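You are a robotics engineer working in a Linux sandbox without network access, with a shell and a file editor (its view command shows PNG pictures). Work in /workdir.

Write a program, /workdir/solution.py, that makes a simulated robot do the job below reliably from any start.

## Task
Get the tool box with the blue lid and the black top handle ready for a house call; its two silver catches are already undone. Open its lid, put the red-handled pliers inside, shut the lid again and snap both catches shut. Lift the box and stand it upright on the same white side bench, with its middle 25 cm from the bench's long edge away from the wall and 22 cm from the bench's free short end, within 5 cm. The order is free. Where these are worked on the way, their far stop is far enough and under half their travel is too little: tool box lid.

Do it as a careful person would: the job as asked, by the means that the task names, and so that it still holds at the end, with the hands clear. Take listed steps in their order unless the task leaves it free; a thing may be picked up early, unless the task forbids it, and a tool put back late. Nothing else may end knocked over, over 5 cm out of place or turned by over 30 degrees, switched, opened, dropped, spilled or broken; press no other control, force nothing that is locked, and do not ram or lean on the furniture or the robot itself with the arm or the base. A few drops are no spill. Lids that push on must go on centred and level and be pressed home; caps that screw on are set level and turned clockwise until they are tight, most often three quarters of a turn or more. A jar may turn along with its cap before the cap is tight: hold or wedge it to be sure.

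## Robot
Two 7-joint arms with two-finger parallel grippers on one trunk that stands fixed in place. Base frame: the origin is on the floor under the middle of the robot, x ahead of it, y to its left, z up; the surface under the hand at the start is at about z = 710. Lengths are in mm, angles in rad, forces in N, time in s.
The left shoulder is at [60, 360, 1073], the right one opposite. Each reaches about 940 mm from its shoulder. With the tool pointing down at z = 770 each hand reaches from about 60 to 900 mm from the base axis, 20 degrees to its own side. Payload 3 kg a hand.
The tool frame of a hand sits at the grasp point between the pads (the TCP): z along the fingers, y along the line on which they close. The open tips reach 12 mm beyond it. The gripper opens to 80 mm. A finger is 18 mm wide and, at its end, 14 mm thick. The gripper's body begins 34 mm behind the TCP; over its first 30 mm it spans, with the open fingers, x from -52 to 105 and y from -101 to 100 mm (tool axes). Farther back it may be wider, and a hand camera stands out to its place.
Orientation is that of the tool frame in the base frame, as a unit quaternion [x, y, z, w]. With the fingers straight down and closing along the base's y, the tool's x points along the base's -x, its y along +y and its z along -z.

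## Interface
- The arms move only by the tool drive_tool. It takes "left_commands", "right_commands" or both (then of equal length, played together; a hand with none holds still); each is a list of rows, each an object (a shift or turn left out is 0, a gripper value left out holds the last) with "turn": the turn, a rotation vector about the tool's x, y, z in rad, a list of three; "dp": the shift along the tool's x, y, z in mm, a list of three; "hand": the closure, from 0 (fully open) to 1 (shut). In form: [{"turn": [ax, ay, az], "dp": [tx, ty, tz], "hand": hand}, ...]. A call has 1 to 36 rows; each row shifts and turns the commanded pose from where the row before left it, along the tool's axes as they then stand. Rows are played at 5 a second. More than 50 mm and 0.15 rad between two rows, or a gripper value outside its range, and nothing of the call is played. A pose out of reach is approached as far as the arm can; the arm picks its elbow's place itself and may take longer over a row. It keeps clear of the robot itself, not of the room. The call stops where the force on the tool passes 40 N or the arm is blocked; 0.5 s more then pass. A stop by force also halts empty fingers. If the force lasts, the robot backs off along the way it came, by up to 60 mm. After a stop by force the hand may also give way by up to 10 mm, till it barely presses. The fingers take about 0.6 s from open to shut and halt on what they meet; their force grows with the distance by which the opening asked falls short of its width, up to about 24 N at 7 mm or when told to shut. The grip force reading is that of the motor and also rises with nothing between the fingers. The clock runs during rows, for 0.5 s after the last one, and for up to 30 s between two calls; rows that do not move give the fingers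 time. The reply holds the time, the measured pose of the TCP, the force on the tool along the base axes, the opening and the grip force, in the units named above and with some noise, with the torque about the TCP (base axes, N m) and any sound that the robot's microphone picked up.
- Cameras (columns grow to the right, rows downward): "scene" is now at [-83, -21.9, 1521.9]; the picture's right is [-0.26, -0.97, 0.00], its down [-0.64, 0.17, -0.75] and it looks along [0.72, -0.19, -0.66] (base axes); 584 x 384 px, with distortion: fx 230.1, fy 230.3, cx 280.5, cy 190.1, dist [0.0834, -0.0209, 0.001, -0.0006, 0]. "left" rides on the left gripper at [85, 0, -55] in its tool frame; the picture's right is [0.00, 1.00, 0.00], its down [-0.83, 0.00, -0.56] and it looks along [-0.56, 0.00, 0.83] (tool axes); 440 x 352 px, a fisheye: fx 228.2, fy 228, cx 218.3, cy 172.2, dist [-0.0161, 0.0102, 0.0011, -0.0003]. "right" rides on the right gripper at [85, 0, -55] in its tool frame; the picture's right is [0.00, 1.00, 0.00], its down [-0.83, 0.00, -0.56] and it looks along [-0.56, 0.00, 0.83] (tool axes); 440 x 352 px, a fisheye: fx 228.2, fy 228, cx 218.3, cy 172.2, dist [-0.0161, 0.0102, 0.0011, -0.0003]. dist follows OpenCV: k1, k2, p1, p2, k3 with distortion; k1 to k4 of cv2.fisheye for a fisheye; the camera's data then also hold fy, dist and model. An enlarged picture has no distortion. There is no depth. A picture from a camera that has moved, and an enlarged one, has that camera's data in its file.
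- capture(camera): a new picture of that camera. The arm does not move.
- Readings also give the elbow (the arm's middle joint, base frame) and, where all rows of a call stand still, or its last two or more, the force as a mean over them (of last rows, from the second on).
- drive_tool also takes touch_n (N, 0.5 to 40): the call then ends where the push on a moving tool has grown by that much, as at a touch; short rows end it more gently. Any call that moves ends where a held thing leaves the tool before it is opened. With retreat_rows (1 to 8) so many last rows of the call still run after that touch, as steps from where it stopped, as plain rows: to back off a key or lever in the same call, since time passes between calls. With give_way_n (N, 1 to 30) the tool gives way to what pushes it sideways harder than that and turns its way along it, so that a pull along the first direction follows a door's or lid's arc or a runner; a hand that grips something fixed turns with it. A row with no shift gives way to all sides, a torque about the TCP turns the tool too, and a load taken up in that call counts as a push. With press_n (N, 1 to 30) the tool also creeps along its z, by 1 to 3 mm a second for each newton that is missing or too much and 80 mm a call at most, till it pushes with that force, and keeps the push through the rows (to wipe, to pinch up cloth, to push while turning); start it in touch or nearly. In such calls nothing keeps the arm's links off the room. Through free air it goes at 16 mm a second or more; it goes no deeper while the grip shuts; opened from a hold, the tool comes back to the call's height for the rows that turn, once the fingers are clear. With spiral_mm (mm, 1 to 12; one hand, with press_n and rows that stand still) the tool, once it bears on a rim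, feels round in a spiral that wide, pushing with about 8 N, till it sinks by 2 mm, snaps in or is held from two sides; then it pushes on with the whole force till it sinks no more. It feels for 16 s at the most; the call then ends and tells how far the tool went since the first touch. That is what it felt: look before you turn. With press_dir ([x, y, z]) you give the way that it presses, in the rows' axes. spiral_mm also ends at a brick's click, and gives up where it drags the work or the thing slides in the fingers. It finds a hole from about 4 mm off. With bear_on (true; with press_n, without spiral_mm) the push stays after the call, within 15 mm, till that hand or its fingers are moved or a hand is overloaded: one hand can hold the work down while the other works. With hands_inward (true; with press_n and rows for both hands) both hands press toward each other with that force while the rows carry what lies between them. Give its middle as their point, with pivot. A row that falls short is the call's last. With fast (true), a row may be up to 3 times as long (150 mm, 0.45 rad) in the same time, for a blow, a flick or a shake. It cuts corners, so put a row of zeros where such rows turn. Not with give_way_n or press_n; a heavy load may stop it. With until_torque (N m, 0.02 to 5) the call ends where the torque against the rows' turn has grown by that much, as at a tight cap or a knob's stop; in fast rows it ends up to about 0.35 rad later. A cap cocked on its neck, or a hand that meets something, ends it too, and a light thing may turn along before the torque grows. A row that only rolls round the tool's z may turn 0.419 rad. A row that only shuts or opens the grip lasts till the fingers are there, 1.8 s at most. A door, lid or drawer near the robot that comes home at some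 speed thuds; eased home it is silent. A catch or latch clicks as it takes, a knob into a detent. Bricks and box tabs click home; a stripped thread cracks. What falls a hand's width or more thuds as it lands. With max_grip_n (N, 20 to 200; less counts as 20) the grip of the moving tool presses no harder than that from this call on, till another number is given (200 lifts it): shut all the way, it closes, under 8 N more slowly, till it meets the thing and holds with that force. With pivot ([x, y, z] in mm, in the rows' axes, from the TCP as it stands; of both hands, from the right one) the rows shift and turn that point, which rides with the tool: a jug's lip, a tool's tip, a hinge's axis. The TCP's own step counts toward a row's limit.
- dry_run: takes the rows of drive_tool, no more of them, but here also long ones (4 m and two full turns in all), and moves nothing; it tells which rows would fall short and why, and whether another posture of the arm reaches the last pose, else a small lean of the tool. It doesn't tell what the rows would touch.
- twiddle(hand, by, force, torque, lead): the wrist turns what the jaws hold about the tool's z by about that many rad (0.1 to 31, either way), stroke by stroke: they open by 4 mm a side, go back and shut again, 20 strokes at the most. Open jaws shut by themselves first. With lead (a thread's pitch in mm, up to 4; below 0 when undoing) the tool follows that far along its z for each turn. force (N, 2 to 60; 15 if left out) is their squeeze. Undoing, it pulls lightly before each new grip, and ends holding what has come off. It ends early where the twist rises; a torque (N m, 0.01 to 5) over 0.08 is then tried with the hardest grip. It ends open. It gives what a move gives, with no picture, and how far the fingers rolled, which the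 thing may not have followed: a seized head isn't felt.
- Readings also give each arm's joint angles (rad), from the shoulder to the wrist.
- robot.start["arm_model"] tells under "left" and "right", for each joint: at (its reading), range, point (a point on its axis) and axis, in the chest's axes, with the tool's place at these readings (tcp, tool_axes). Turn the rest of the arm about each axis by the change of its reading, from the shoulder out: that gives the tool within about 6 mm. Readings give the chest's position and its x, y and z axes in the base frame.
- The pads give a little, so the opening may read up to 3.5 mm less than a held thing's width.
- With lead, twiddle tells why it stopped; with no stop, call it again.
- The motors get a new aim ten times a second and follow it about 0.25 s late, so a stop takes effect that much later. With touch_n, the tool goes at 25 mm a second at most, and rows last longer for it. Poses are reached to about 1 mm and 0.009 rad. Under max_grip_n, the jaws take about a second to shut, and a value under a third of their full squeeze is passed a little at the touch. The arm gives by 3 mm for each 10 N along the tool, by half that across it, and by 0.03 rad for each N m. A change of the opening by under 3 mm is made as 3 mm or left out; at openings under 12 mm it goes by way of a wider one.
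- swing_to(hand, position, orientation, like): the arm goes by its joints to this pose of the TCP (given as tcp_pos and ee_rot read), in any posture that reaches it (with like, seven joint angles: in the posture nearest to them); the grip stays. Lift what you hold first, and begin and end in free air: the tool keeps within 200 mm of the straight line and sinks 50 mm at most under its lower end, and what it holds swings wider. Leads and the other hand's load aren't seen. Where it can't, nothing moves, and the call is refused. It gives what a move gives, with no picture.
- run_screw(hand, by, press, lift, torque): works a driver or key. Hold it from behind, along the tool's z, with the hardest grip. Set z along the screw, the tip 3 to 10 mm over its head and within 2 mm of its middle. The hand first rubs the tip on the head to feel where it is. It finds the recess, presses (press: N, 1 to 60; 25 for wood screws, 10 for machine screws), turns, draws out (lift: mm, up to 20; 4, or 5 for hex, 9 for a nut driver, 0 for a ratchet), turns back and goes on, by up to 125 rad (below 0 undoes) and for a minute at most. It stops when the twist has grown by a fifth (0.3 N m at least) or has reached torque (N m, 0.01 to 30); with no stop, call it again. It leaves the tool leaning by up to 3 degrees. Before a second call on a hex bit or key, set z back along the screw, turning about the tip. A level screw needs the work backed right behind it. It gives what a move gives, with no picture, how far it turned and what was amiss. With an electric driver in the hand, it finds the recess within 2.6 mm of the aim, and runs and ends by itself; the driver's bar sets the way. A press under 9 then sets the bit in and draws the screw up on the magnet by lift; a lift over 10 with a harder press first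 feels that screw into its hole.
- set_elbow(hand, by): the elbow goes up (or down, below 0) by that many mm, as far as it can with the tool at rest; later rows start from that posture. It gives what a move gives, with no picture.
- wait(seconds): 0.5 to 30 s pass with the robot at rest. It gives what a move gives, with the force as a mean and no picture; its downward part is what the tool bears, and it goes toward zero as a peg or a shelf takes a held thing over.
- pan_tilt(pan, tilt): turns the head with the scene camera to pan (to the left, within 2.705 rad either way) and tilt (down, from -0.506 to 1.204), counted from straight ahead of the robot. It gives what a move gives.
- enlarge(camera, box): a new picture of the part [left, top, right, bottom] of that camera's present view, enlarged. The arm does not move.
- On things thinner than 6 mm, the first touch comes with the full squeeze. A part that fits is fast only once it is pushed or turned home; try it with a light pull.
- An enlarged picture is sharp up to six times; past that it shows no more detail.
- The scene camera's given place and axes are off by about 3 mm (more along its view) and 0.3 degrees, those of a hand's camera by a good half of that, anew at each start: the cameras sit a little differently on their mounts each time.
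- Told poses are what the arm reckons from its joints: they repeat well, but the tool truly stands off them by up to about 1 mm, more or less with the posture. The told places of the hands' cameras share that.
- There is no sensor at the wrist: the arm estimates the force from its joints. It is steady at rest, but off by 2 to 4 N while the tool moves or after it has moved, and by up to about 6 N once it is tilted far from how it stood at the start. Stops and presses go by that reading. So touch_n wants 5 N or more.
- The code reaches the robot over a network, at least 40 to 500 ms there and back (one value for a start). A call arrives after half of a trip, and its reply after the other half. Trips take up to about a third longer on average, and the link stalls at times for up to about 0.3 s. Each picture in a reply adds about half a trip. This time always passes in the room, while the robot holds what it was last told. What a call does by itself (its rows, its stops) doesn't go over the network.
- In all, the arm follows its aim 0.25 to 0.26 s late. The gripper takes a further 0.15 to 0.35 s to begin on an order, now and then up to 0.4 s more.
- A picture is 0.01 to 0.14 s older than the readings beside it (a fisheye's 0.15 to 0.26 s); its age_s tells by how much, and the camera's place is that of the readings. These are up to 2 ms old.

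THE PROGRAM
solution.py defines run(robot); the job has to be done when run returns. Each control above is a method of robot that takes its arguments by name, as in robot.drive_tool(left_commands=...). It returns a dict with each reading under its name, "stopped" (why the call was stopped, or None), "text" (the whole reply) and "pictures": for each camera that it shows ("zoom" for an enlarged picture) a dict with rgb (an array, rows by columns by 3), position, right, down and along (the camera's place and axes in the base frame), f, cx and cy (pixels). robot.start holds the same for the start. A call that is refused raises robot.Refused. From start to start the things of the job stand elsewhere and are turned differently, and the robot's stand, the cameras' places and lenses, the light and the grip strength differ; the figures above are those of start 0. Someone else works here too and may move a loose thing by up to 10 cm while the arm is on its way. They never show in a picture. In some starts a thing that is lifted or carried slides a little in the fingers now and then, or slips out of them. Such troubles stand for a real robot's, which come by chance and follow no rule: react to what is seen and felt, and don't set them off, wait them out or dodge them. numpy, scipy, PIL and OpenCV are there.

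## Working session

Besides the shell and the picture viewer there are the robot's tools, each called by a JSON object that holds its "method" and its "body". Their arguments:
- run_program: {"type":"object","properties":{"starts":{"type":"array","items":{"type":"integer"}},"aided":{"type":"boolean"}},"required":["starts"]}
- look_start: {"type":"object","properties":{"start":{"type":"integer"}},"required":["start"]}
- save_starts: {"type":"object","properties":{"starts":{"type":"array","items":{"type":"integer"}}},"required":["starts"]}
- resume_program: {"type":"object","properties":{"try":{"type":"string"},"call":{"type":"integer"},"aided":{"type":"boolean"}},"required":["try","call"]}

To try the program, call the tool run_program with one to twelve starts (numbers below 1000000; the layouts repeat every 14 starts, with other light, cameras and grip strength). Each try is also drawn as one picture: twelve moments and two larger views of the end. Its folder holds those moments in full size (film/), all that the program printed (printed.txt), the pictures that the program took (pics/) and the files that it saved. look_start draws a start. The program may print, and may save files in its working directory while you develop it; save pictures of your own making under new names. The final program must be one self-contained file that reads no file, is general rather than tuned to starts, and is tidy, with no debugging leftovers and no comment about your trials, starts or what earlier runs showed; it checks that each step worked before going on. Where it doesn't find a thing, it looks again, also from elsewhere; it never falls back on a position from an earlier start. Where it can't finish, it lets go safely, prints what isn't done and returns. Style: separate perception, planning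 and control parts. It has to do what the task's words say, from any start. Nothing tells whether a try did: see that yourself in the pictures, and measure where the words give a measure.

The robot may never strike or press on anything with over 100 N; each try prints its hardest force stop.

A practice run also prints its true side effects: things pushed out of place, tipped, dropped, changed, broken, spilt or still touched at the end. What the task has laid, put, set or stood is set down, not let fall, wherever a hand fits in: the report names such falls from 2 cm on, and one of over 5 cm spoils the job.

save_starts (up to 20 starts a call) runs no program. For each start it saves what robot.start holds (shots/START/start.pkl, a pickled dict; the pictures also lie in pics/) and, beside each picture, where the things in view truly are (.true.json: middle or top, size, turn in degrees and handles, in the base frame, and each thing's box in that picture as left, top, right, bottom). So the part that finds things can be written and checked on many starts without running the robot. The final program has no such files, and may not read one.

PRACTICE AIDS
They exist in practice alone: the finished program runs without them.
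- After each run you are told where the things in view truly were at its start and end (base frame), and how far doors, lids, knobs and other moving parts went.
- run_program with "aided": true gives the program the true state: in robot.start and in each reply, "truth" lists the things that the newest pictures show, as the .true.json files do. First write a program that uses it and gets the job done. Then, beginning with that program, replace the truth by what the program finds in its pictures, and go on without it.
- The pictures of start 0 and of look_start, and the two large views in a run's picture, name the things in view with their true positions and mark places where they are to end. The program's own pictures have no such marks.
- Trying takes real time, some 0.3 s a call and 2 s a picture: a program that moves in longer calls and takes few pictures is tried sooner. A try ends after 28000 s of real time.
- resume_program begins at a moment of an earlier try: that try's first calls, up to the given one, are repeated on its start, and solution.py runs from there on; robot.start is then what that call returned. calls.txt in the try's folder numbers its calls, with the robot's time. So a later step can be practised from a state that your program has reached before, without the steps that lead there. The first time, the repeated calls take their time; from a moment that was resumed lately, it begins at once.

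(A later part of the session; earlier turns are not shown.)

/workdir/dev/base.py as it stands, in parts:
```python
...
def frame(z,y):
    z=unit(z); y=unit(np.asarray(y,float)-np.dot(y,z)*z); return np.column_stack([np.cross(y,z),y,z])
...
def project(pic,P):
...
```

```bash
mkdir -p /workdir/src; cd /workdir/src; cat > a_geom.py <<'EOF'
"""Put the pliers into the tool box, shut and latch it, and carry it to its place on the bench.

Lengths are in mm and poses are 4 x 4 matrices in the base frame. The bench's frame has its origin
on the free corner of the top, x along the long edge and y along the short end, toward the wall.
The box's frame has its origin under the box's middle, with x toward the catches.
"""
import itertools
from dataclasses import dataclass, replace

import cv2
import numpy as np
from scipy.ndimage import map_coordinates
from scipy.optimize import least_squares
from scipy.spatial.transform import Rotation

# ------------------------------------------------------------------------------------------------
# The job and the sizes of the things
# ------------------------------------------------------------------------------------------------
GOAL = np.array([220.0, 250.0])             # from the short end, from the long edge
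BENCH_Z, BENCH_DEPTH, BENCH_SLAB = 710.0, 800.0, 25.0

HALF_DEPTH, HALF_LENGTH, RIM_Z, LID_Z = 100.0, 200.0, 123.5, 172.0
HINGE, LID_OPEN = np.array([-102.0, 0.0, 124.0]), 105.0
LIP_X, TAB_Z, TAB_WIDTH = 108.0, 127.5, 70.0
BAR_Z, BAR_WIDTH, BAR_HALF_LENGTH = 200.0, 18.0, 72.0
CATCH_PIVOT, CATCH_OPEN = np.array([106.0, 112.0, 92.0]), 90.0
PLIERS_LENGTH = 173.0

HANDS = ("left", "right")
TIP = 12.0                                  # how far the fingertips reach beyond the TCP
FINGER_HALF = 9.0
FULL_GAP = 80.0


class Failed(Exception):
    """A step could not be done."""


# ------------------------------------------------------------------------------------------------
# Geometry
# ------------------------------------------------------------------------------------------------
def shift(x=0.0, y=0.0, z=0.0):
    pose = np.eye(4)
    pose[:3, 3] = x, y, z
    return pose


def turn(axis, degrees):
    pose = np.eye(4)
    i, j = {"x": (1, 2), "y": (2, 0), "z": (0, 1)}[axis]
    pose[i, i] = pose[j, j] = np.cos(np.radians(degrees))
    pose[j, i] = np.sin(np.radians(degrees))
    pose[i, j] = -pose[j, i]
    return pose


def flat_pose(x, y, degrees):
    """A frame that lies on the bench top."""
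    return shift(x, y, BENCH_Z) @ turn("z", degrees)


def heading(pose):
    return np.degrees(np.arctan2(pose[1, 0], pose[0, 0]))


def inverse(pose):
    return np.linalg.inv(pose)


def apply(pose, points):
    return np.asarray(points, float) @ pose[:3, :3].T + pose[:3, 3]


def raised(pose, height):
    return shift(z=height) @ pose


def distance(a, b):
    return np.linalg.norm(a[:3, 3] - b[:3, 3])


def rotation_between(a, b):
    """The rotation vector, in a's axes, that turns pose a into pose b."""
    return Rotation.from_matrix(a[:3, :3].T @ b[:3, :3]).as_rotvec()


def densify(poses, step, angle):
    """The poses with others in between, no more than step mm and angle rad apart."""
    dense = [poses[0]]
    for a, b in zip(poses, poses[1:]):
        spin = rotation_between(a, b)
        count = max(1, int(np.ceil(max(distance(a, b) / step, np.linalg.norm(spin) / angle))))
        for part in np.arange(1, count + 1) / count:
            pose = shift(*((1 - part) * a[:3, 3] + part * b[:3, 3]))
            pose[:3, :3] = a[:3, :3] @ Rotation.from_rotvec(part * spin).as_matrix()
            dense.append(pose)
    return dense


def lid_pose(angle):
    """Takes points of the shut lid to where they are at that opening, in the box's frame."""
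    return shift(*HINGE) @ turn("y", -angle) @ shift(*-HINGE)


def catch_pose(side, angle):
    """A catch's frame in the box's frame: at its pivot, with z along the plate when shut."""
    return shift(*CATCH_PIVOT * (1, side, 1)) @ turn("y", angle)


@dataclass
class Scene:
    """What is known about the things."""
    bench: np.ndarray
    free_length: float                      # of the bench, from its short end to the clutter
    box: np.ndarray
    lid: float = 0.0
    catches: tuple = (CATCH_OPEN, CATCH_OPEN)
    pliers: np.ndarray = None               # at their middle, x toward the handles


EOF
cat > c_plan.py <<'EOF'
# ------------------------------------------------------------------------------------------------
# Planning: the arms and the room
# ------------------------------------------------------------------------------------------------
class Arm:
    """Kinematics and bulk of one arm. All methods take many postures at once."""

    def __init__(self, model, chest):
        self.rest = np.array(model["at"])
        self.low, self.high = np.array(model["range"]).T
        self.points = np.array(model["point"]) + chest
        self.axes = np.array(model["axis"])
        self.axes /= np.linalg.norm(self.axes, axis=1, keepdims=True)
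        self.skew = np.array([np.cross(np.eye(3), axis) for axis in self.axes])
        self.tool = shift(*np.array(model["tcp"]) + chest)
        self.tool[:3, :3] = Rotation.from_matrix(np.array(model["tool_axes"]).T).as_matrix()

    def forward(self, q):
        """The tool's pose, and a point and the axis of each joint."""
        change = (np.atleast_2d(q) - self.rest)[..., None, None]
        spins = np.eye(3) + np.sin(change) * self.skew + (1 - np.cos(change)) * (self.skew @ self.skew)
        count = len(spins)
        link = np.tile(np.eye(4), (count, 1, 1))
        points, axes = np.empty((count, 7, 3)), np.empty((count, 7, 3))
        for i in range(7):
            points[:, i] = link[:, :3, :3] @ self.points[i] + link[:, :3, 3]
            axes[:, i] = link[:, :3, :3] @ self.axes[i]
            link[:, :3, :3] = link[:, :3, :3] @ spins[:, i]
            link[:, :3, 3] = points[:, i] - link[:, :3, :3] @ self.points[i]
        return link @ self.tool, points, axes

    def solve(self, q, pose, rounds):
        """Moves postures to a pose by the least joint motion, as the robot does; tells which arrive."""
        lever = 200.0
        for _ in range(rounds + 1):
            tool, points, axes = self.forward(q)
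            spin = Rotation.from_matrix(pose[:3, :3] @ tool[:, :3, :3].transpose(0, 2, 1)).as_rotvec()
            error = np.hstack([pose[:3, 3] - tool[:, :3, 3], lever * spin])
            arrived = np.linalg.norm(error, axis=1) < 1.5
            if arrived.all():
                break
            columns = np.dstack([np.cross(axes, tool[:, None, :3, 3] - points), lever * axes])
            normal = columns.transpose(0, 2, 1) @ columns + 20 * np.eye(6)
            step = (columns @ np.linalg.solve(normal, error[..., None]))[..., 0]
            step *= np.minimum(1, 0.4 / (np.abs(step).max(axis=1, keepdims=True) + 1e-9))
            q = np.clip(q + step, self.low, self.high)
        return q, arrived

    def slack(self, q):
        """How far, in rad, postures are from a joint's stop and from a straight or folded elbow."""
        stops = np.minimum(q - self.low, self.high - q).min(axis=-1)
        return np.minimum(stops, np.minimum(q[..., 3] - 0.6, 2.95 - q[..., 3]))

    def spheres(self, q):
        """Centres and radii of spheres that cover the arm and the hand's body, without the fingers."""
        tool, points, axes = self.forward(q)
        shoulder, bend, elbow, wrist, flange = (points[:, i] for i in (1, 2, 3, 5, 6))
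        back = -tool[:, :3, 2]
        forearm = axes[:, 4] * np.sign(np.sum(axes[:, 4] * (wrist - elbow), axis=1))[:, None]
        top = flange + 107 * back
        across = axes[:, 5]
        parts = [(shoulder, 125), ((shoulder + bend) / 2, 75), (0.2 * shoulder + 0.8 * bend, 70),
                 (elbow + 50 * axes[:, 3], 65), (elbow - 50 * axes[:, 3], 65),
                 (wrist - 300 * forearm, 68), (wrist - 220 * forearm, 62),
                 (wrist - 140 * forearm + 60 * across, 52), (wrist - 70 * forearm + 82 * across, 42),
                 (wrist + 75 * across, 56), (wrist, 56),
                 (top + 45 * back, 52), (top - 20 * back, 52), (flange + 30 * back, 56)]
        links = np.stack([centre for centre, _ in parts], axis=1)
        hand = HAND_SPHERES[:, :3] @ tool[:, :3, :3].transpose(0, 2, 1) + tool[:, None, :3, 3]
        radii = np.r_[[radius for _, radius in parts], HAND_SPHERES[:, 3]]
        return np.concatenate([links, hand], axis=1), radii


# The hand's body and its camera in the tool's frame: x, y, z, radius.
HAND_SPHERES = np.array(
    [(0, y, -57, 24) for y in (-78, -52, -26, 0, 26, 52, 78)]
    + [(0, y, -80, 30) for y in (-72, -36, 0, 36, 72)]
    + [(x, y, -46, 12) for x in (-12, 12) for y in (-89, 89)]
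    + [(-34, 0, -62, 18), (48, 0, -72, 18)]
    + [(88, y, z, 17) for y in (-8, 8) for z in (-51, -72)], float)
UPPER_ARM_SPHERES = 9                       # those that may lie near the arm's own base


def block(frame, low, high):
    """An obstacle between two corners in a frame."""
    low, high = np.array(low, float), np.array(high, float)
    return inverse(frame @ shift(*(low + high) / 2)), np.abs(high - low) / 2


def gap_to_blocks(points, blocks):
    """The signed distance from points to the nearest block."""
    nearest = np.full(points.shape[:-1], np.inf)
    for to_block, half in blocks:
        outside = np.abs(apply(to_block, points)) - half
        gap = np.linalg.norm(np.maximum(outside, 0), axis=-1) + np.minimum(outside.max(axis=-1), 0)
        nearest = np.minimum(nearest, gap)
    return nearest


def room_blocks(scene):
    """The bench, the wall, the space over the clutter, and the robot's trunk."""
    far = 2500
    return [block(scene.bench, (0, 0, -BENCH_Z), (far, BENCH_DEPTH, 0)),
            block(scene.bench, (-far, BENCH_DEPTH + 10, -BENCH_Z), (far, far, far)),
            block(scene.bench, (scene.free_length, -far, -BENCH_Z), (far, far, far)),
            block(np.eye(4), (-200, -480, 0), (170, 480, 745)),
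            block(np.eye(4), (-250, -110, 0), (-10, 110, 1620))]


def box_blocks(scene, hollow=False):
    x, y, box = HALF_DEPTH, HALF_LENGTH, scene.box
    lid = box @ lid_pose(scene.lid)
    blocks = [block(lid, (-x, -y, RIM_Z), (x, y, LID_Z)),
              block(lid, (x, -150, RIM_Z), (116, 150, 131)),
              block(lid, (-9, -BAR_HALF_LENGTH, LID_Z), (9, BAR_HALF_LENGTH, BAR_Z + 4))]
    blocks += [block(box @ catch_pose(side, angle), (-2, -18, -5), (22, 18, 43))
               for side, angle in zip((-1, 1), scene.catches)]
    if not hollow:
        return blocks + [block(box, (-x, -y, 0), (x, y, RIM_Z))]
    for side in (-1, 1):
        blocks += [block(box, (side * x, -y, 0), (side * (x - 3), y, RIM_Z)),
                   block(box, (-x, side * y, 0), (x, side * (y - 3), RIM_Z))]
    return blocks


@dataclass
class Plan:
    """A way for one tool, with the postures that the arm takes along it."""
    hand: str
    option: object
    postures: np.ndarray
    cost: float


class Planner:
    """Finds postures and ways that keep the arms within reach and clear of everything."""

    def __init__(self, start):
        chest = np.array(start["chest position"])
        self.arms = {hand: Arm(start["arm_model"][hand], chest) for hand in HANDS}
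        self.random = np.random.default_rng(0)

    def gaps(self, hand, q, scene, other):
        """For each posture, the least gap to the room and the robot, and that to the box."""
        arm = self.arms[hand]
        centres, radii = arm.spheres(q)
        room = gap_to_blocks(centres[:, 1:], room_blocks(scene)) - radii[1:]
        column = block(shift(*arm.points[0]), (-80, -80, -340), (80, 80, 70))
        own = gap_to_blocks(centres[:, UPPER_ARM_SPHERES:], [column]) - radii[UPPER_ARM_SPHERES:]
        links = len(radii) - len(HAND_SPHERES) - 1
        room[:, links:] += 15
        wide = np.minimum(room.min(axis=1), own.min(axis=1) - 20)
        if other is not None:
            others, other_radii = self.arms[other_hand(hand)].spheres(other)
            between = np.linalg.norm(centres[:, :, None] - others[0], axis=-1) - radii[:, None] - other_radii
            wide = np.minimum(wide, between.min(axis=(1, 2)) - 20)
        near = gap_to_blocks(centres, box_blocks(scene, hollow=scene.lid > 80)) - radii
        return np.minimum(wide, near[:, :links + 1].min(axis=1) + 10), near.min(axis=1)

    def postures_at(self, hand, pose):
        """Distinct postures that reach a pose, the elbow at various heights."""
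        arm = self.arms[hand]
        x, y = pose[:2, 3] - arm.points[0, :2]
        aim = np.arctan2(y, x) * arm.axes[0, 2]
        seeds = np.array([(aim + swivel, 0.5, -swivel, 1.8, forearm, 0.9, roll) for swivel, forearm, roll
                          in itertools.product((-1.2, -0.6, 0, 0.6, 1.2), (-1.6, 0, 1.6), (-2.6, -0.8, 1.0))])
        q, arrived = arm.solve(seeds, pose, 25)
        q = q[arrived]
        return q[np.unique(np.round(q / 0.25), axis=0, return_index=True)[1]]

    def follow(self, hand, way, other, starts=None, option=None):
        """The best plan along a way of (pose, scene) pairs, or None."""
        arm = self.arms[hand]
        q = self.postures_at(hand, way[0][0]) if starts is None else np.atleast_2d(starts)
        trail, least = np.empty((len(q), 0, 7)), np.full((len(q), 3), np.inf)
        for (before, _), (after, scene) in zip(way[:1] + way, way):
            if not len(q):
                return None
            good, first = np.ones(len(q), bool), trail.shape[1]
            for pose in densify([before, after], 35, 0.15)[1:]:
                moved, arrived = arm.solve(q, pose, 4)
                good &= arrived & (np.abs(moved - q).max(axis=1) < 0.5)
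                q = moved
                trail = np.concatenate([trail, q[:, None]], axis=1)
            part = trail[:, first:].reshape(-1, 7)
            margins = np.column_stack([arm.slack(part), *self.gaps(hand, part, scene, other)])
            least = np.minimum(least, margins.reshape(len(q), -1, 3).min(axis=1))
            good &= (least > (0.06, 12, 2)).all(axis=1)
            q, trail, least = q[good], trail[good], least[good]
        if not len(q):
            return None
        wanting = np.maximum(0, 1 - least / (0.45, 70, 15))
        elbow_drop = np.maximum(0, arm.points[0, 2] + 150 - arm.forward(trail[:, 0])[1][:, 3, 2])
        cost = (wanting ** 2 @ (4, 3, 3) + elbow_drop / 400
                + 0.1 * np.abs(trail[:, 0] - NEUTRAL_POSTURE).sum(axis=1))
        best = np.argmin(cost)
        return Plan(hand, option, trail[best], cost[best])

    def is_clear(self, hand, a, b, scene, other, margin):
        """Whether the straight swing between two postures keeps clear, fingers included."""
        arm = self.arms[hand]
        q = np.linspace(a, b, 2 + int(np.abs(b - a).max() / 0.04))
        wide, near = self.gaps(hand, q, scene, other)
        tool = arm.forward(q)[0]
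        tips = np.array([(0, -45, 0), (0, 45, 0)]) @ tool[:, :3, :3].transpose(0, 2, 1) + tool[:, None, :3, 3]
        fingers = gap_to_blocks(tips, room_blocks(scene) + box_blocks(scene)).min(axis=1) - 15
        gap = np.minimum(wide, np.minimum(near, fingers))
        return gap.min() >= min(margin, gap[0] - 1, gap[-1] - 1)

    def swing(self, hand, a, b, scene, other):
        """Postures to swing through on the way from a to b, or None."""
        arm = self.arms[hand]
        for margin in (45, 25):
            if self.is_clear(hand, a, b, scene, other, margin):
                return [b]
            for spread in np.linspace(0.2, 1.0, 150):
                middle = a + (b - a) * self.random.uniform(0.2, 0.8, 7) + self.random.normal(0, spread / 2, 7)
                if (arm.slack(middle) > 0.1
                        and min(gap[0] for gap in self.gaps(hand, middle, scene, other)) > margin + 30
                        and self.is_clear(hand, a, middle, scene, other, margin)
                        and self.is_clear(hand, middle, b, scene, other, margin)):
                    return [middle, b]
        return None


NEUTRAL_POSTURE = np.array([0.2, 0.2, 0.0, 1.9, 0.0, 1.0, -0.4])


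def other_hand(hand):
    return HANDS[hand == HANDS[0]]


EOF
cat > d_ctrl.py <<'EOF'
# ------------------------------------------------------------------------------------------------
# Control
# ------------------------------------------------------------------------------------------------
class Control:
    """Moves the robot and keeps its latest readings and the poses that it was told to hold."""

    def __init__(self, robot, planner):
        self.robot, self.planner = robot, planner
        self.reply = dict(robot.start)
        self.aim = {hand: self.tool(hand) for hand in HANDS}

    def note(self, reply):
        self.reply.update(reply)
        return reply

    def tool(self, hand):
        pose = shift(*self.reply[hand + "_tcp_pos"])
        pose[:3, :3] = Rotation.from_quat(self.reply[hand + "_ee_rot"]).as_matrix()
        return pose

    def joints(self, hand):
        return np.array(self.reply[hand + "_joint angles"])

    def force(self, hand):
        return np.array(self.reply[hand + "_force"])

    def gap(self, hand):
        return self.reply[hand + "_finger_gap"]

    def picture(self, camera):
        return View(self.note(self.robot.capture(camera=camera))["pictures"][camera])

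    def enlarged(self, camera, frame):
        return View(self.note(self.robot.enlarge(camera=camera, box=frame))["pictures"]["zoom"])

    def aim_head(self, point):
        x, y, z = np.asarray(point) - self.robot.start["pictures"]["scene"]["position"]
        self.note(self.robot.pan_tilt(pan=float(np.arctan2(y, x)), tilt=float(np.arctan2(-z, np.hypot(x, y)))))

    def grip(self, hand, gap):
        rows = [{"hand": float(np.clip(1 - gap / FULL_GAP, 0, 1))}, {}, {}]
        self.note(self.robot.drive_tool(**{hand + "_commands": rows}))
        return self.gap(hand)

    def move(self, hand, poses, speed=150.0, **options):
        """Drives the tool through poses, at mm/s. Tells whether it got to the end."""
        dense = densify([self.aim[hand]] + list(poses), speed / 5, 0.1)
        for first in range(0, len(dense) - 1, 36):
            part = dense[first:first + 37]
            rows = [{"dp": (inverse(a) @ b)[:3, 3].tolist(), "turn": rotation_between(a, b).tolist()}
                    for a, b in zip(part, part[1:])]
            reply = self.note(self.robot.drive_tool(**{hand + "_commands": rows}, **options))
            if reply["stopped"] or "out of reach" in reply["text"]:
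                self.aim = {each: self.tool(each) if each == hand or each in (reply["stopped"] or "") else aim
                            for each, aim in self.aim.items()}
                return False
            self.aim[hand] = part[-1]
        return True

    def swing(self, hand, posture, scene):
        """Takes the arm through free air into a posture."""
        arm = self.planner.arms[hand]
        stops = self.planner.swing(hand, self.joints(hand), posture, scene, self.joints(other_hand(hand)))
        if stops is None:
            raise Failed(f"no free way for the {hand} arm")
        for stop in stops:
            begin = self.joints(hand)
            count = int(np.ceil(np.abs((stop - begin) * (1, 1, 1, 1, 0.6, 0.6, 0.4)).max() / 0.7))
            for q in np.linspace(begin, stop, count + 1)[1:]:
                pose = arm.forward(q)[0][0]
                try:
                    reply = self.note(self.robot.swing_to(
                        hand=hand, position=pose[:3, 3].tolist(), like=q.tolist(),
                        orientation=Rotation.from_matrix(pose[:3, :3]).as_quat().tolist()))
                except self.robot.Refused as refusal:
                    raise Failed(f"the {hand} arm can't swing there: {refusal}")
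                self.aim[hand] = self.tool(hand) if reply["stopped"] else pose
                if reply["stopped"]:
                    raise Failed(f"the {hand} arm was stopped: {reply['stopped']}")


EOF
cat > /workdir/dev/dbg.py <<'EOF'

# ---- dev only
import pickle, time
np.set_printoptions(precision=1, suppress=True, linewidth=170)
def true_things(reply): return {k['name']:k for k in reply.get('truth',[])}
def true_box(t):
    l=np.array(t['left tool box catch']['pivot']); r=np.array(t['right tool box catch']['pivot'])
    d=r-l; yaw=np.degrees(np.arctan2(d[1],d[0]))-90
    c=(l+r)/2
    return flat_pose(c[0],c[1],yaw)@shift(-106)
def state(c):
    t=true_things(c.reply); s=''
    for n,k in (('tool box lid','lid'),('left tool box catch','cL'),('right tool box catch','cR')):
        if n in t: s+=f" {k} {t[n]['now']}"
    for n in ('tool box','pliers'):
        if n in t: s+=f" {n} {t[n]['centre']} {t[n]['yaw']} {t[n]['tilt']}"
    return s
def say(c,h,tag='',frame=np.eye(4)):
    L=c.reply
    extra=[l for l in L['text'].split('\n') if not l.startswith(('left_','right_','chest','head','time_s','pictures')) and 'joints allow' not in l]
    print(f"[{L['time_s']:.1f}] {h[0]} {tag} {(inverse(frame)@c.tool(h))[:3,3]} F {c.force(h)@frame[:3,:3]} gap {c.gap(h)}{state(c)} {extra or ''}")
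BENCHES={0:(100,250),1:(0,300),2:(50,250),3:(150,250),4:(50,250),5:(100,200),6:(100,250),7:(150,250),8:(100,250),9:(100,250),10:(100,250),11:(100,250),12:(50,250),13:(100,300)}
def true_bench(i):
    s,t=BENCHES[i%14]; return flat_pose((s+t)/2**.5,(s-t)/2**.5,-45)
def facing(pitch): 
    return turn('y',90-pitch)@turn('x',180)
EOF
cd /workdir; cat > tmp/ov.py <<'EOF'
import sys,json,pickle
src=''.join(open(f'/workdir/{p}').read() for p in ('src/a_geom.py','src/c_plan.py','dev/dbg.py')); exec(src)
sys.path.insert(0,'/workdir/dev'); from base import project,Image
out=[]
for i in (0,4):
    d=pickle.load(open(f'shots/{i}/start.pkl','rb')); pic=d['pictures']['scene']; im=cv2.resize(pic['rgb'],None,fx=1.6,fy=1.6)
    P=Planner(d)
    for h in HANDS:
        c,r=P.arms[h].spheres(np.array(d[h+'_joint angles']))
        uv=project(pic,c[0]); z=(c[0]-pic['position'])@pic['along']
        for p,rr,zz in zip(uv,r,z):
            if zz>100 and abs(p).max()<2000: cv2.circle(im,tuple((p*1.6).astype(int)),int(1.6*rr*230/zz),(255,0,0),1)
    B=true_bench(i)
    for a,b in (((0,0,0),(504,0,0)),((0,0,0),(0,800,0)),((0,800,0),(1000,800,0)),((-600,810,-710),(0,810,-710))):
        uv=project(pic,apply(B,np.linspace(a,b,20)))*1.6; cv2.polylines(im,[uv.astype(np.int32)],False,(0,255,0))
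    uv=project(pic,np.linspace((170,-480,745),(170,480,745),20))*1.6; cv2.polylines(im,[uv.astype(np.int32)],False,(0,255,255))
    out.append(im)
Image.fromarray(np.hstack(out)).save('tmp/v.png')
print(facing(45))
EOF
python3 tmp/ov.py
```

```text
[[ 0.71  0.   -0.71  0.  ]
 [ 0.   -1.   -0.    0.  ]
 [-0.71  0.   -0.71  0.  ]
 [ 0.    0.    0.    1.  ]]
```

View /workdir/tmp/v.png

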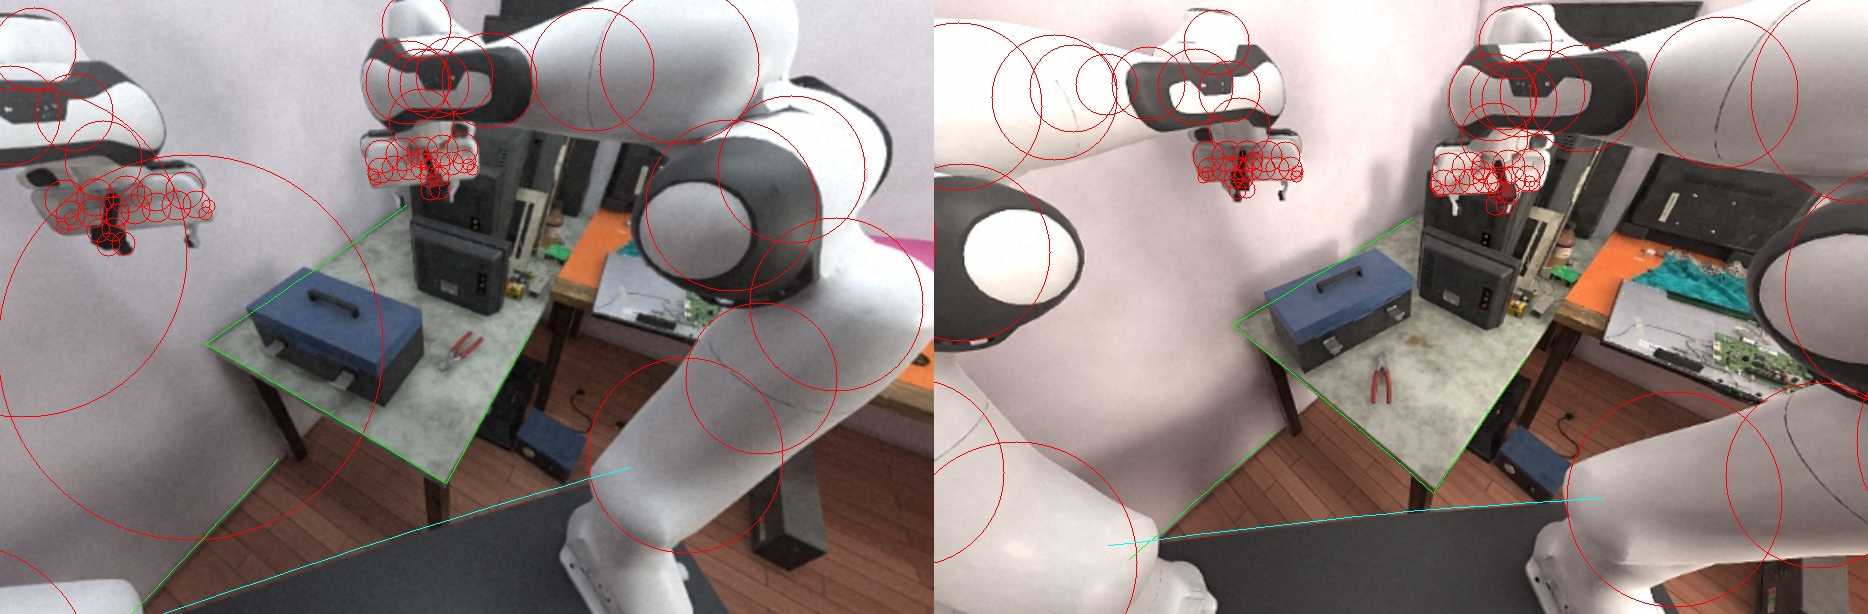

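```bash
cd /workdir; python3 - <<'EOF'
s=open('src/c_plan.py').read()
s=s.replace("across = axes[:, 5]\n","across = -np.sign(self.points[0, 1]) * axes[:, 5]\n")
open('src/c_plan.py','w').write(s)
EOF
cat > dev/x1.py <<'EOF'
class View:
    def __init__(s,p): s.p=p
def run(robot):
    P=Planner(robot.start); c=Control(robot,P)
    t=true_things(robot.start); B=true_box(t)
    sc=Scene(true_bench(0),504,B)
    def begin(h,poses,other=True):
        t0=time.process_time()
        pl=P.follow(h,[(p,sc) for p in poses],c.joints(other_hand(h)))
        print('plan',h,pl.cost,pl.postures[0],pl.postures[-1],time.process_time()-t0)
        c.swing(h,pl.postures[0],sc)
    begin('right',[shift(300,-450,1200)@turn('y',180)])
    h='left'
    V=lambda x,y,z: B@shift(x,y,z)@facing(90)
    begin(h,[V(60,0,260),V(60,0,190)])
    for g in (0,60):
        c.grip(h,g); c.move(h,[V(60,0,195)])
        for z in np.arange(189,180,-1.):
            c.move(h,[V(60,0,z)]); say(c,h,f'z{z}',B)
            if c.force(h)[2]>12: break
        c.move(h,[V(60,0,240)])
    # drag by the handle
    H=lambda x,z: B@shift(x,0,z)@turn('z',90)@facing(80)
    begin(h,[H(0,280),H(0,198),H(60,198)])
    c.grip(h,50); c.move(h,[H(0,198)],80); c.grip(h,0); say(c,h,'grip',B)
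    for x in (10,20,40,60):
        c.move(h,[H(x,198)],40); say(c,h,'drag',B)
    c.grip(h,50); c.move(h,[H(60,280)]); say(c,h,'up',B)
    c.picture('scene'); print(true_box(true_things(c.reply)))
EOF
cat src/a_geom.py src/c_plan.py src/d_ctrl.py dev/dbg.py dev/x1.py > solution.py
```

```text
(no output)
```

{"method": "run_program", "body": {"starts": [0], "aided": true}}

```text
start 0: the program ran to its end; ended at 45 s after 39 calls; force stops 0; side effects: field box was dragged, not carried; picture: runs/014_start0/film.png
truly, at the start (base frame, mm): tool box lid middle [670.0, 80.0, 874.0], turned to -0.0 degrees (shut 0.0, open 105.0); pliers middle [594.0, -231.0, 718.0], turned 126.0 degrees; tool box middle [669.0, 80.0, 771.0], turned -133.0 degrees; left tool box catch middle [651.0, 249.0, 796.0], turned to 90.0 degrees (shut 0.0, open 90.0); right tool box catch middle [500.0, 84.0, 796.0], turned to 90.0 degrees (shut 0.0, open 90.0)
truly, at the end (base frame, mm): tool box lid middle [626.0, 119.0, 874.0], turned to -0.0 degrees (shut 0.0, open 105.0); pliers middle [594.0, -231.0, 718.0], turned 126.0 degrees; tool box middle [626.0, 120.0, 771.0], turned -132.0 degrees; left tool box catch middle [608.0, 288.0, 796.0], turned to 90.0 degrees (shut 0.0, open 90.0); right tool box catch middle [456.0, 123.0, 796.0], turned to 90.0 degrees (shut 0.0, open 90.0)
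truly, parts that move: tool box lid turns from 0 (shut) to 105 (open) degrees: -0 at the start, -0 to -0 on the way, -0 at the end; left tool box catch turns from 0 (shut) to 90 (open) degrees: 90 at the start, 90 to 90 on the way, 90 at the end; right tool box catch turns from 0 (shut) to 90 (open) degrees: 90 at the start, 90 to 90 on the way, 90 at the end
 gap 59.8 lid -0.0 cL 90.0 cR 90.0 tool box [669.0, 80.0, 771.0] -133.0 0 pliers [594.0, -231.0, 718.0] 126.0 1 
[22.5] l z187.0 [ 59.8  -0.3 187. ] F [-0.8 -0.   1.3] gap 59.8 lid -0.0 cL 90.0 cR 90.0 tool box [669.0, 80.0, 771.0] -133.0 0 pliers [594.0, -231.0, 718.0] 126.0 1 
[23.3] l z186.0 [ 59.6  -0.3 186.6] F [-0.9 -0.4  2.3] gap 59.8 lid -0.0 cL 90.0 cR 90.0 tool box [669.0, 80.0, 771.0] -133.0 0 pliers [594.0, -231.0, 718.0] 126.0 1 
[24.1] l z185.0 [ 59.6  -0.3 186.6] F [-0.6 -0.2  3.5] gap 59.8 lid -0.0 cL 90.0 cR 90.0 tool box [669.0, 80.0, 771.0] -133.0 0 pliers [594.0, -231.0, 718.0] 126.0 1 
[24.9] l z184.0 [ 59.6  -0.3 186.6] F [ 0.4 -0.2  5.6] gap 59.8 lid -0.0 cL 90.0 cR 90.0 tool box [669.0, 80.0, 771.0] -133.0 0 pliers [594.0, -231.0, 718.0] 126.0 1 
[25.8] l z183.0 [ 59.6  -0.3 186.6] F [1.1 0.1 7.6] gap 59.8 lid -0.0 cL 90.0 cR 90.0 tool box [669.0, 80.0, 771.0] -133.0 0 pliers [594.0, -231.0, 718.0] 126.0 1 
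[26.6] l z182.0 [ 59.6  -0.3 186.6] F [1.9 0.5 9.7] gap 59.8 lid -0.0 cL 90.0 cR 90.0 tool box [669.0, 80.0, 771.0] -133.0 0 pliers [594.0, -231.0, 718.0] 126.0 1 
[27.4] l z181.0 [ 59.6  -0.3 186.6] F [ 2.6  0.7 11.5] gap 59.8 lid -0.0 cL 90.0 cR 90.0 tool box [669.0, 80.0, 771.0] -133.0 0 pliers [594.0, -231.0, 718.0] 126.0 1 
plan left 0.28341717798369837 [ 0.4  0.4  0.1  1.7 -0.3  1.   1.4] [ 0.4  0.4  0.1  2.  -0.3  0.7  1.5] 0.02085790599999998
[37.6] l grip [  0.1   0.2 197.5] F [-0.3  1.4  1.3] gap 18.0 lid -0.0 cL 90.0 cR 90.0 tool box [670.0, 80.0, 771.0] -133.0 0 pliers [594.0, -231.0, 718.0] 126.0 1 
[38.6] l drag [  9.2   0.7 197.4] F [-5.5  0.8 -0.1] gap 18.0 lid -0.0 cL 90.0 cR 90.0 tool box [663.0, 85.0, 771.0] -133.0 0 pliers [594.0, -231.0, 718.0] 126.0 1 
[39.7] l drag [ 18.6   1.  197. ] F [-6.   0.6  0.4] gap 18.0 lid -0.0 cL 90.0 cR 90.0 tool box [656.0, 92.0, 771.0] -133.0 0 pliers [594.0, -231.0, 718.0] 126.0 1 
[40.9] l drag [ 39.2   0.3 197. ] F [-4.8  1.   0.3] gap 18.0 lid -0.0 cL 90.0 cR 90.0 tool box [641.0, 106.0, 771.0] -132.0 0 pliers [594.0, -231.0, 718.0] 126.0 1 
[42.1] l drag [ 59.5   0.6 197. ] F [-4.8 -0.5 -1.1] gap 18.0 lid -0.0 cL 90.0 cR 90.0 tool box [626.0, 119.0, 771.0] -132.0 0 pliers [594.0, -231.0, 718.0] 126.0 1 
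[44.9] l up [ 60.4   0.3 279.4] F [-0.9 -0.1 -1.4] gap 50.0 lid -0.0 cL 90.0 cR 90.0 tool box [626.0, 120.0, 771.0] -132.0 0 pliers [594.0, -231.0, 718.0] 126.0 1 
[[ -0.7  -0.7   0.  629.7]
 [  0.7  -0.7   0.  115.9]
 [  0.    0.    1.  710. ]
 [  0.    0.    0.    1. ]]
```

```bash
cd /workdir; head -14 $(ls -d runs/*_start0 | tail -1)/printed.txt | cut -c1-110
```

```text
plan right 0.32873413277855423 [-0.2 -1.  -0.1  2.5 -0.1  1.6 -0.2] [-0.2 -1.  -0.1  2.5 -0.1  1.6 -0.2] 0.012
plan left 0.05181576132640169 [ 0.4  0.3  0.   1.9 -0.   0.9 -0.3] [ 0.4  0.4  0.   2.  -0.   0.8 -0.3] 0.0186
[9.6] l z189.0 [ 59.9   0.2 189.3] F [ 0.4 -1.4  0.5] gap 0.0 lid -0.0 cL 90.0 cR 90.0 tool box [669.0, 80.0, 
[10.4] l z188.0 [ 60.    0.2 187.6] F [ 0.5 -1.   0.4] gap 0.0 lid -0.0 cL 90.0 cR 90.0 tool box [669.0, 80.0,
[11.3] l z187.0 [ 59.8   0.1 186.8] F [ 0.5 -1.2  0.6] gap 0.0 lid -0.0 cL 90.0 cR 90.0 tool box [669.0, 80.0,
[12.1] l z186.0 [ 59.8   0.1 186.6] F [ 0.5 -1.2  2.1] gap 0.0 lid -0.0 cL 90.0 cR 90.0 tool box [669.0, 80.0,
[13.0] l z185.0 [ 59.8   0.1 186.6] F [ 1.1 -0.9  4.5] gap 0.0 lid -0.0 cL 90.0 cR 90.0 tool box [669.0, 80.0,
[13.8] l z184.0 [ 59.8   0.1 186.6] F [ 1.5 -0.8  5. ] gap 0.0 lid -0.0 cL 90.0 cR 90.0 tool box [669.0, 80.0,
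[14.6] l z183.0 [ 59.8   0.1 186.6] F [ 2.1 -0.5  7.1] gap 0.0 lid -0.0 cL 90.0 cR 90.0 tool box [669.0, 80.0,
[15.4] l z182.0 [ 59.8   0.1 186.6] F [ 2.9 -0.3  8.9] gap 0.0 lid -0.0 cL 90.0 cR 90.0 tool box [669.0, 80.0,
[16.3] l z181.0 [ 59.8   0.1 186.6] F [ 3.7 -0.1 10.9] gap 0.0 lid -0.0 cL 90.0 cR 90.0 tool box [669.0, 80.0,
[20.9] l z189.0 [ 59.9  -0.3 189. ] F [-1.   0.   1.7] gap 59.8 lid -0.0 cL 90.0 cR 90.0 tool box [669.0, 80.0
[21.7] l z188.0 [ 59.8  -0.2 187.9] F [-0.8  0.1  1.4] gap 59.8 lid -0.0 cL 90.0 cR 90.0 tool box [669.0, 80.0
[22.5] l z187.0 [ 59.8  -0.3 187. ] F [-0.8 -0.   1.3] gap 59.8 lid -0.0 cL 90.0 cR 90.0 tool box [669.0, 80.0
```

```bash
cd /workdir; python3 - <<'EOF'
s=open('dev/dbg.py').read()
s=s.replace("for n in ('tool box','pliers'):\n        if n in t: s+=f\" {n} {t[n]['centre']} {t[n]['yaw']} {t[n]['tilt']}\"","for n in ('tool box',):\n        if n in t: s+=f\" box {t[n]['centre']} {t[n]['yaw']} {t[n]['tilt']}\"")
s+='''
class Exp:
    def __init__(s,robot,i,B=None):
        s.P=Planner(robot.start if 'arm_model' in robot.start else pickle.load(open('/workdir/shots/0/start.pkl','rb'))); s.c=Control(robot,s.P)
        s.sc=Scene(true_bench(i),504,true_box(true_things(robot.start)) if B is None else B)
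    def plan(s,h,ways,other=None):
        pl=[s.P.follow(h,[(p,s.sc) for p in w],other,option=o) for o,w in ways]
        pl=[p for p in pl if p]
        return min(pl,key=lambda p:p.cost) if pl else None
    def begin(s,h,poses):
        pl=s.plan(h,[(0,poses)],s.c.joints(other_hand(h))); s.c.swing(h,pl.postures[0],s.sc)
    def park(s,h): s.begin(h,[shift(330,450 if h=='left' else -450,1200)@turn('y',180)])
'''
open('dev/dbg.py','w').write(s)
EOF
cat > dev/x2.py <<'EOF'
class View:
    def __init__(s,p): s.p=p
def run(robot):
    E=Exp(robot,0); c=E.c; sc=E.sc; B=sc.box
    h,o='left','right'
    E.park(o)
    corner=shift(9,0,-13)
    for side in (1,-1):
        y=112*side
        def at(t): 
            p=apply(catch_pose(side,t),(7.5,0,40)); return B@shift(p[0]-4,p[1],p[2])@facing(50)@corner
        push=lambda x,z=124: B@shift(x,y,z)@facing(68)@corner
        way=[at(90)@shift(z=-50),at(90)]+[at(t) for t in range(80,9,-10)]
        sc.catches=(0,0)
        E.begin(h,way); c.grip(h,55); c.move(h,[at(90)],60); c.grip(h,0); c.move(h,way[2:],40); say(c,h,'swung',B)
        c.grip(h,55); c.move(h,[at(10)@shift(z=-40)]); c.grip(h,0); c.move(h,[push(150)])
        hold=lambda w,z: B@shift(w[0],w[1]*side,z)@turn('z',w[2])@facing(w[3])@shift(z=-13)
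        pl=E.plan(o,[(w,[hold(w,260),hold(w,172)]) for w in itertools.product((-60,),(112,),(45,90,135),(75,60))],c.joints(h))
        print(pl.option,pl.cost,pl.postures[-1]); w=pl.option
        c.swing(o,pl.postures[0],sc); c.grip(o,0); c.move(o,[hold(w,185)]); 
        c.move(o,[hold(w,155)],25,touch_n=20); say(c,o,'hold',B)
        for x in range(128,105,-1):
            ok=c.move(h,[push(x)]); say(c,h,f'x{x} {c.force(o)@B[:3,:3]}',B)
            if not ok or 'click' in c.reply['text']: break
        c.move(h,[push(150),push(180,200)]); c.move(o,[hold(w,260)]); say(c,h,'off',B)
        E.park(o)
EOF
cat src/a_geom.py src/c_plan.py src/d_ctrl.py dev/dbg.py dev/x2.py > solution.py
```

```text
(no output)
```

{"method": "run_program", "body": {"starts": [0], "aided": true}}

```text
start 0: the program crashed; ended at 79 s after 56 calls; force stops 1, the hardest at 40 N; side effects: none; picture: runs/015_start0/film.png
truly, at the start (base frame, mm): tool box lid middle [670.0, 80.0, 874.0], turned to -0.0 degrees (shut 0.0, open 105.0); pliers middle [594.0, -231.0, 718.0], turned 126.0 degrees; tool box middle [669.0, 80.0, 771.0], turned -133.0 degrees; left tool box catch middle [651.0, 249.0, 796.0], turned to 90.0 degrees (shut 0.0, open 90.0); right tool box catch middle [500.0, 84.0, 796.0], turned to 90.0 degrees (shut 0.0, open 90.0)
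truly, at the end (base frame, mm): tool box lid middle [680.0, 70.0, 874.0], turned to -0.0 degrees (shut 0.0, open 105.0); pliers middle [594.0, -231.0, 718.0], turned 126.0 degrees; tool box middle [679.0, 71.0, 771.0], turned -130.0 degrees; left tool box catch middle [653.0, 238.0, 796.0], turned to 90.0 degrees (shut 0.0, open 90.0); right tool box catch middle [524.0, 54.0, 828.0], turned to 5.0 degrees (shut 0.0, open 90.0)
truly, parts that move: tool box lid turns from 0 (shut) to 105 (open) degrees: -0 at the start, -0 to -0 on the way, -0 at the end; left tool box catch turns from 0 (shut) to 90 (open) degrees: 90 at the start, 90 to 90 on the way, 90 at the end; right tool box catch turns from 0 (shut) to 90 (open) degrees: 90 at the start, 4.6 to 90 on the way, 5 at the end
.4  0.1] [129.1 111.9 131.9] F [ 2.7  0.  -1.3] gap 0.0 lid -0.0 cL 90.0 cR 4.7 box [675.0, 75.0, 771.0] -131.0 0 ['stops so far: 1, the hardest at 40 N']
[47.8] l x114 [-0.3  2.4 -0.1] [128.5 111.8 132.3] F [ 2.3 -0.2 -1.1] gap 0.0 lid -0.0 cL 90.0 cR 4.7 box [675.0, 75.0, 771.0] -131.0 0 ['stops so far: 1, the hardest at 40 N']
[48.6] l x113 [-0.3  2.3  0. ] [127.2 112.2 132.1] F [ 3.7  0.3 -0.9] gap 0.0 lid -0.0 cL 90.0 cR 4.7 box [676.0, 74.0, 771.0] -131.0 0 ['stops so far: 1, the hardest at 40 N']
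[49.4] l x112 [-0.5  2.6 -0.1] [126.1 112.2 132.4] F [ 3.  -0.2 -0.9] gap 0.0 lid -0.0 cL 90.0 cR 4.7 box [676.0, 74.0, 771.0] -131.0 0 ['stops so far: 1, the hardest at 40 N']
[50.2] l x111 [-0.5  2.4  0. ] [125.7 112.  132.3] F [ 3.1  0.7 -0.9] gap 0.0 lid -0.0 cL 90.0 cR 4.7 box [676.0, 74.0, 771.0] -131.0 0 ['stops so far: 1, the hardest at 40 N']
[51.0] l x110 [-0.9  2.4  0. ] [124.  112.1 131.7] F [ 2.6  0.5 -1. ] gap 0.0 lid -0.0 cL 90.0 cR 4.7 box [677.0, 73.0, 771.0] -130.0 0 ['stops so far: 1, the hardest at 40 N']
[51.8] l x109 [-0.4  2.4 -0.1] [123.7 111.8 132. ] F [ 3.2  0.4 -1.6] gap 0.0 lid -0.0 cL 90.0 cR 4.6 box [677.0, 73.0, 772.0] -130.0 0 ['stops so far: 1, the hardest at 40 N']
[52.6] l x108 [-0.7  2.5 -0.1] [122.4 112.3 132.4] F [ 3.4  0.9 -1.1] gap 0.0 lid -0.0 cL 90.0 cR 4.7 box [678.0, 72.0, 771.0] -130.0 0 ['stops so far: 1, the hardest at 40 N']
[53.5] l x107 [-0.5  2.6  0.1] [120.6 111.9 131.4] F [ 1.2  0.9 -2.3] gap 0.0 lid -0.0 cL 90.0 cR 4.8 box [679.0, 71.0, 771.0] -130.0 0 ['stops so far: 1, the hardest at 40 N']
[54.3] l x106 [-0.6  2.4 -0.2] [120.4 111.8 131.9] F [ 2.   0.2 -1.4] gap 0.0 lid -0.0 cL 90.0 cR 4.7 box [679.0, 71.0, 771.0] -130.0 0 ['stops so far: 1, the hardest at 40 N']
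[57.3] l off [193.7 111.5 208.2] F [-0.9 -0.5 -0.4] gap 0.0 lid -0.0 cL 90.0 cR 5.0 box [679.0, 71.0, 771.0] -130.0 0 ['stops so far: 1, the hardest at 40 N']
[73.3] l swung [ 131.8 -112.3  134.4] F [-0.5  1.7 -1.6] gap 0.0 lid -0.0 cL 90.0 cR 5.0 box [679.0, 71.0, 771.0] -130.0 0 ['stops so far: 1, the hardest at 40 N']
Traceback (most recent call last):
  File "solution.py", line 489, in run
    print(pl.option,pl.cost,pl.postures[-1]); w=pl.option
          ^^^^^^^^^
AttributeError: 'NoneType' object has no attribute 'option'
```

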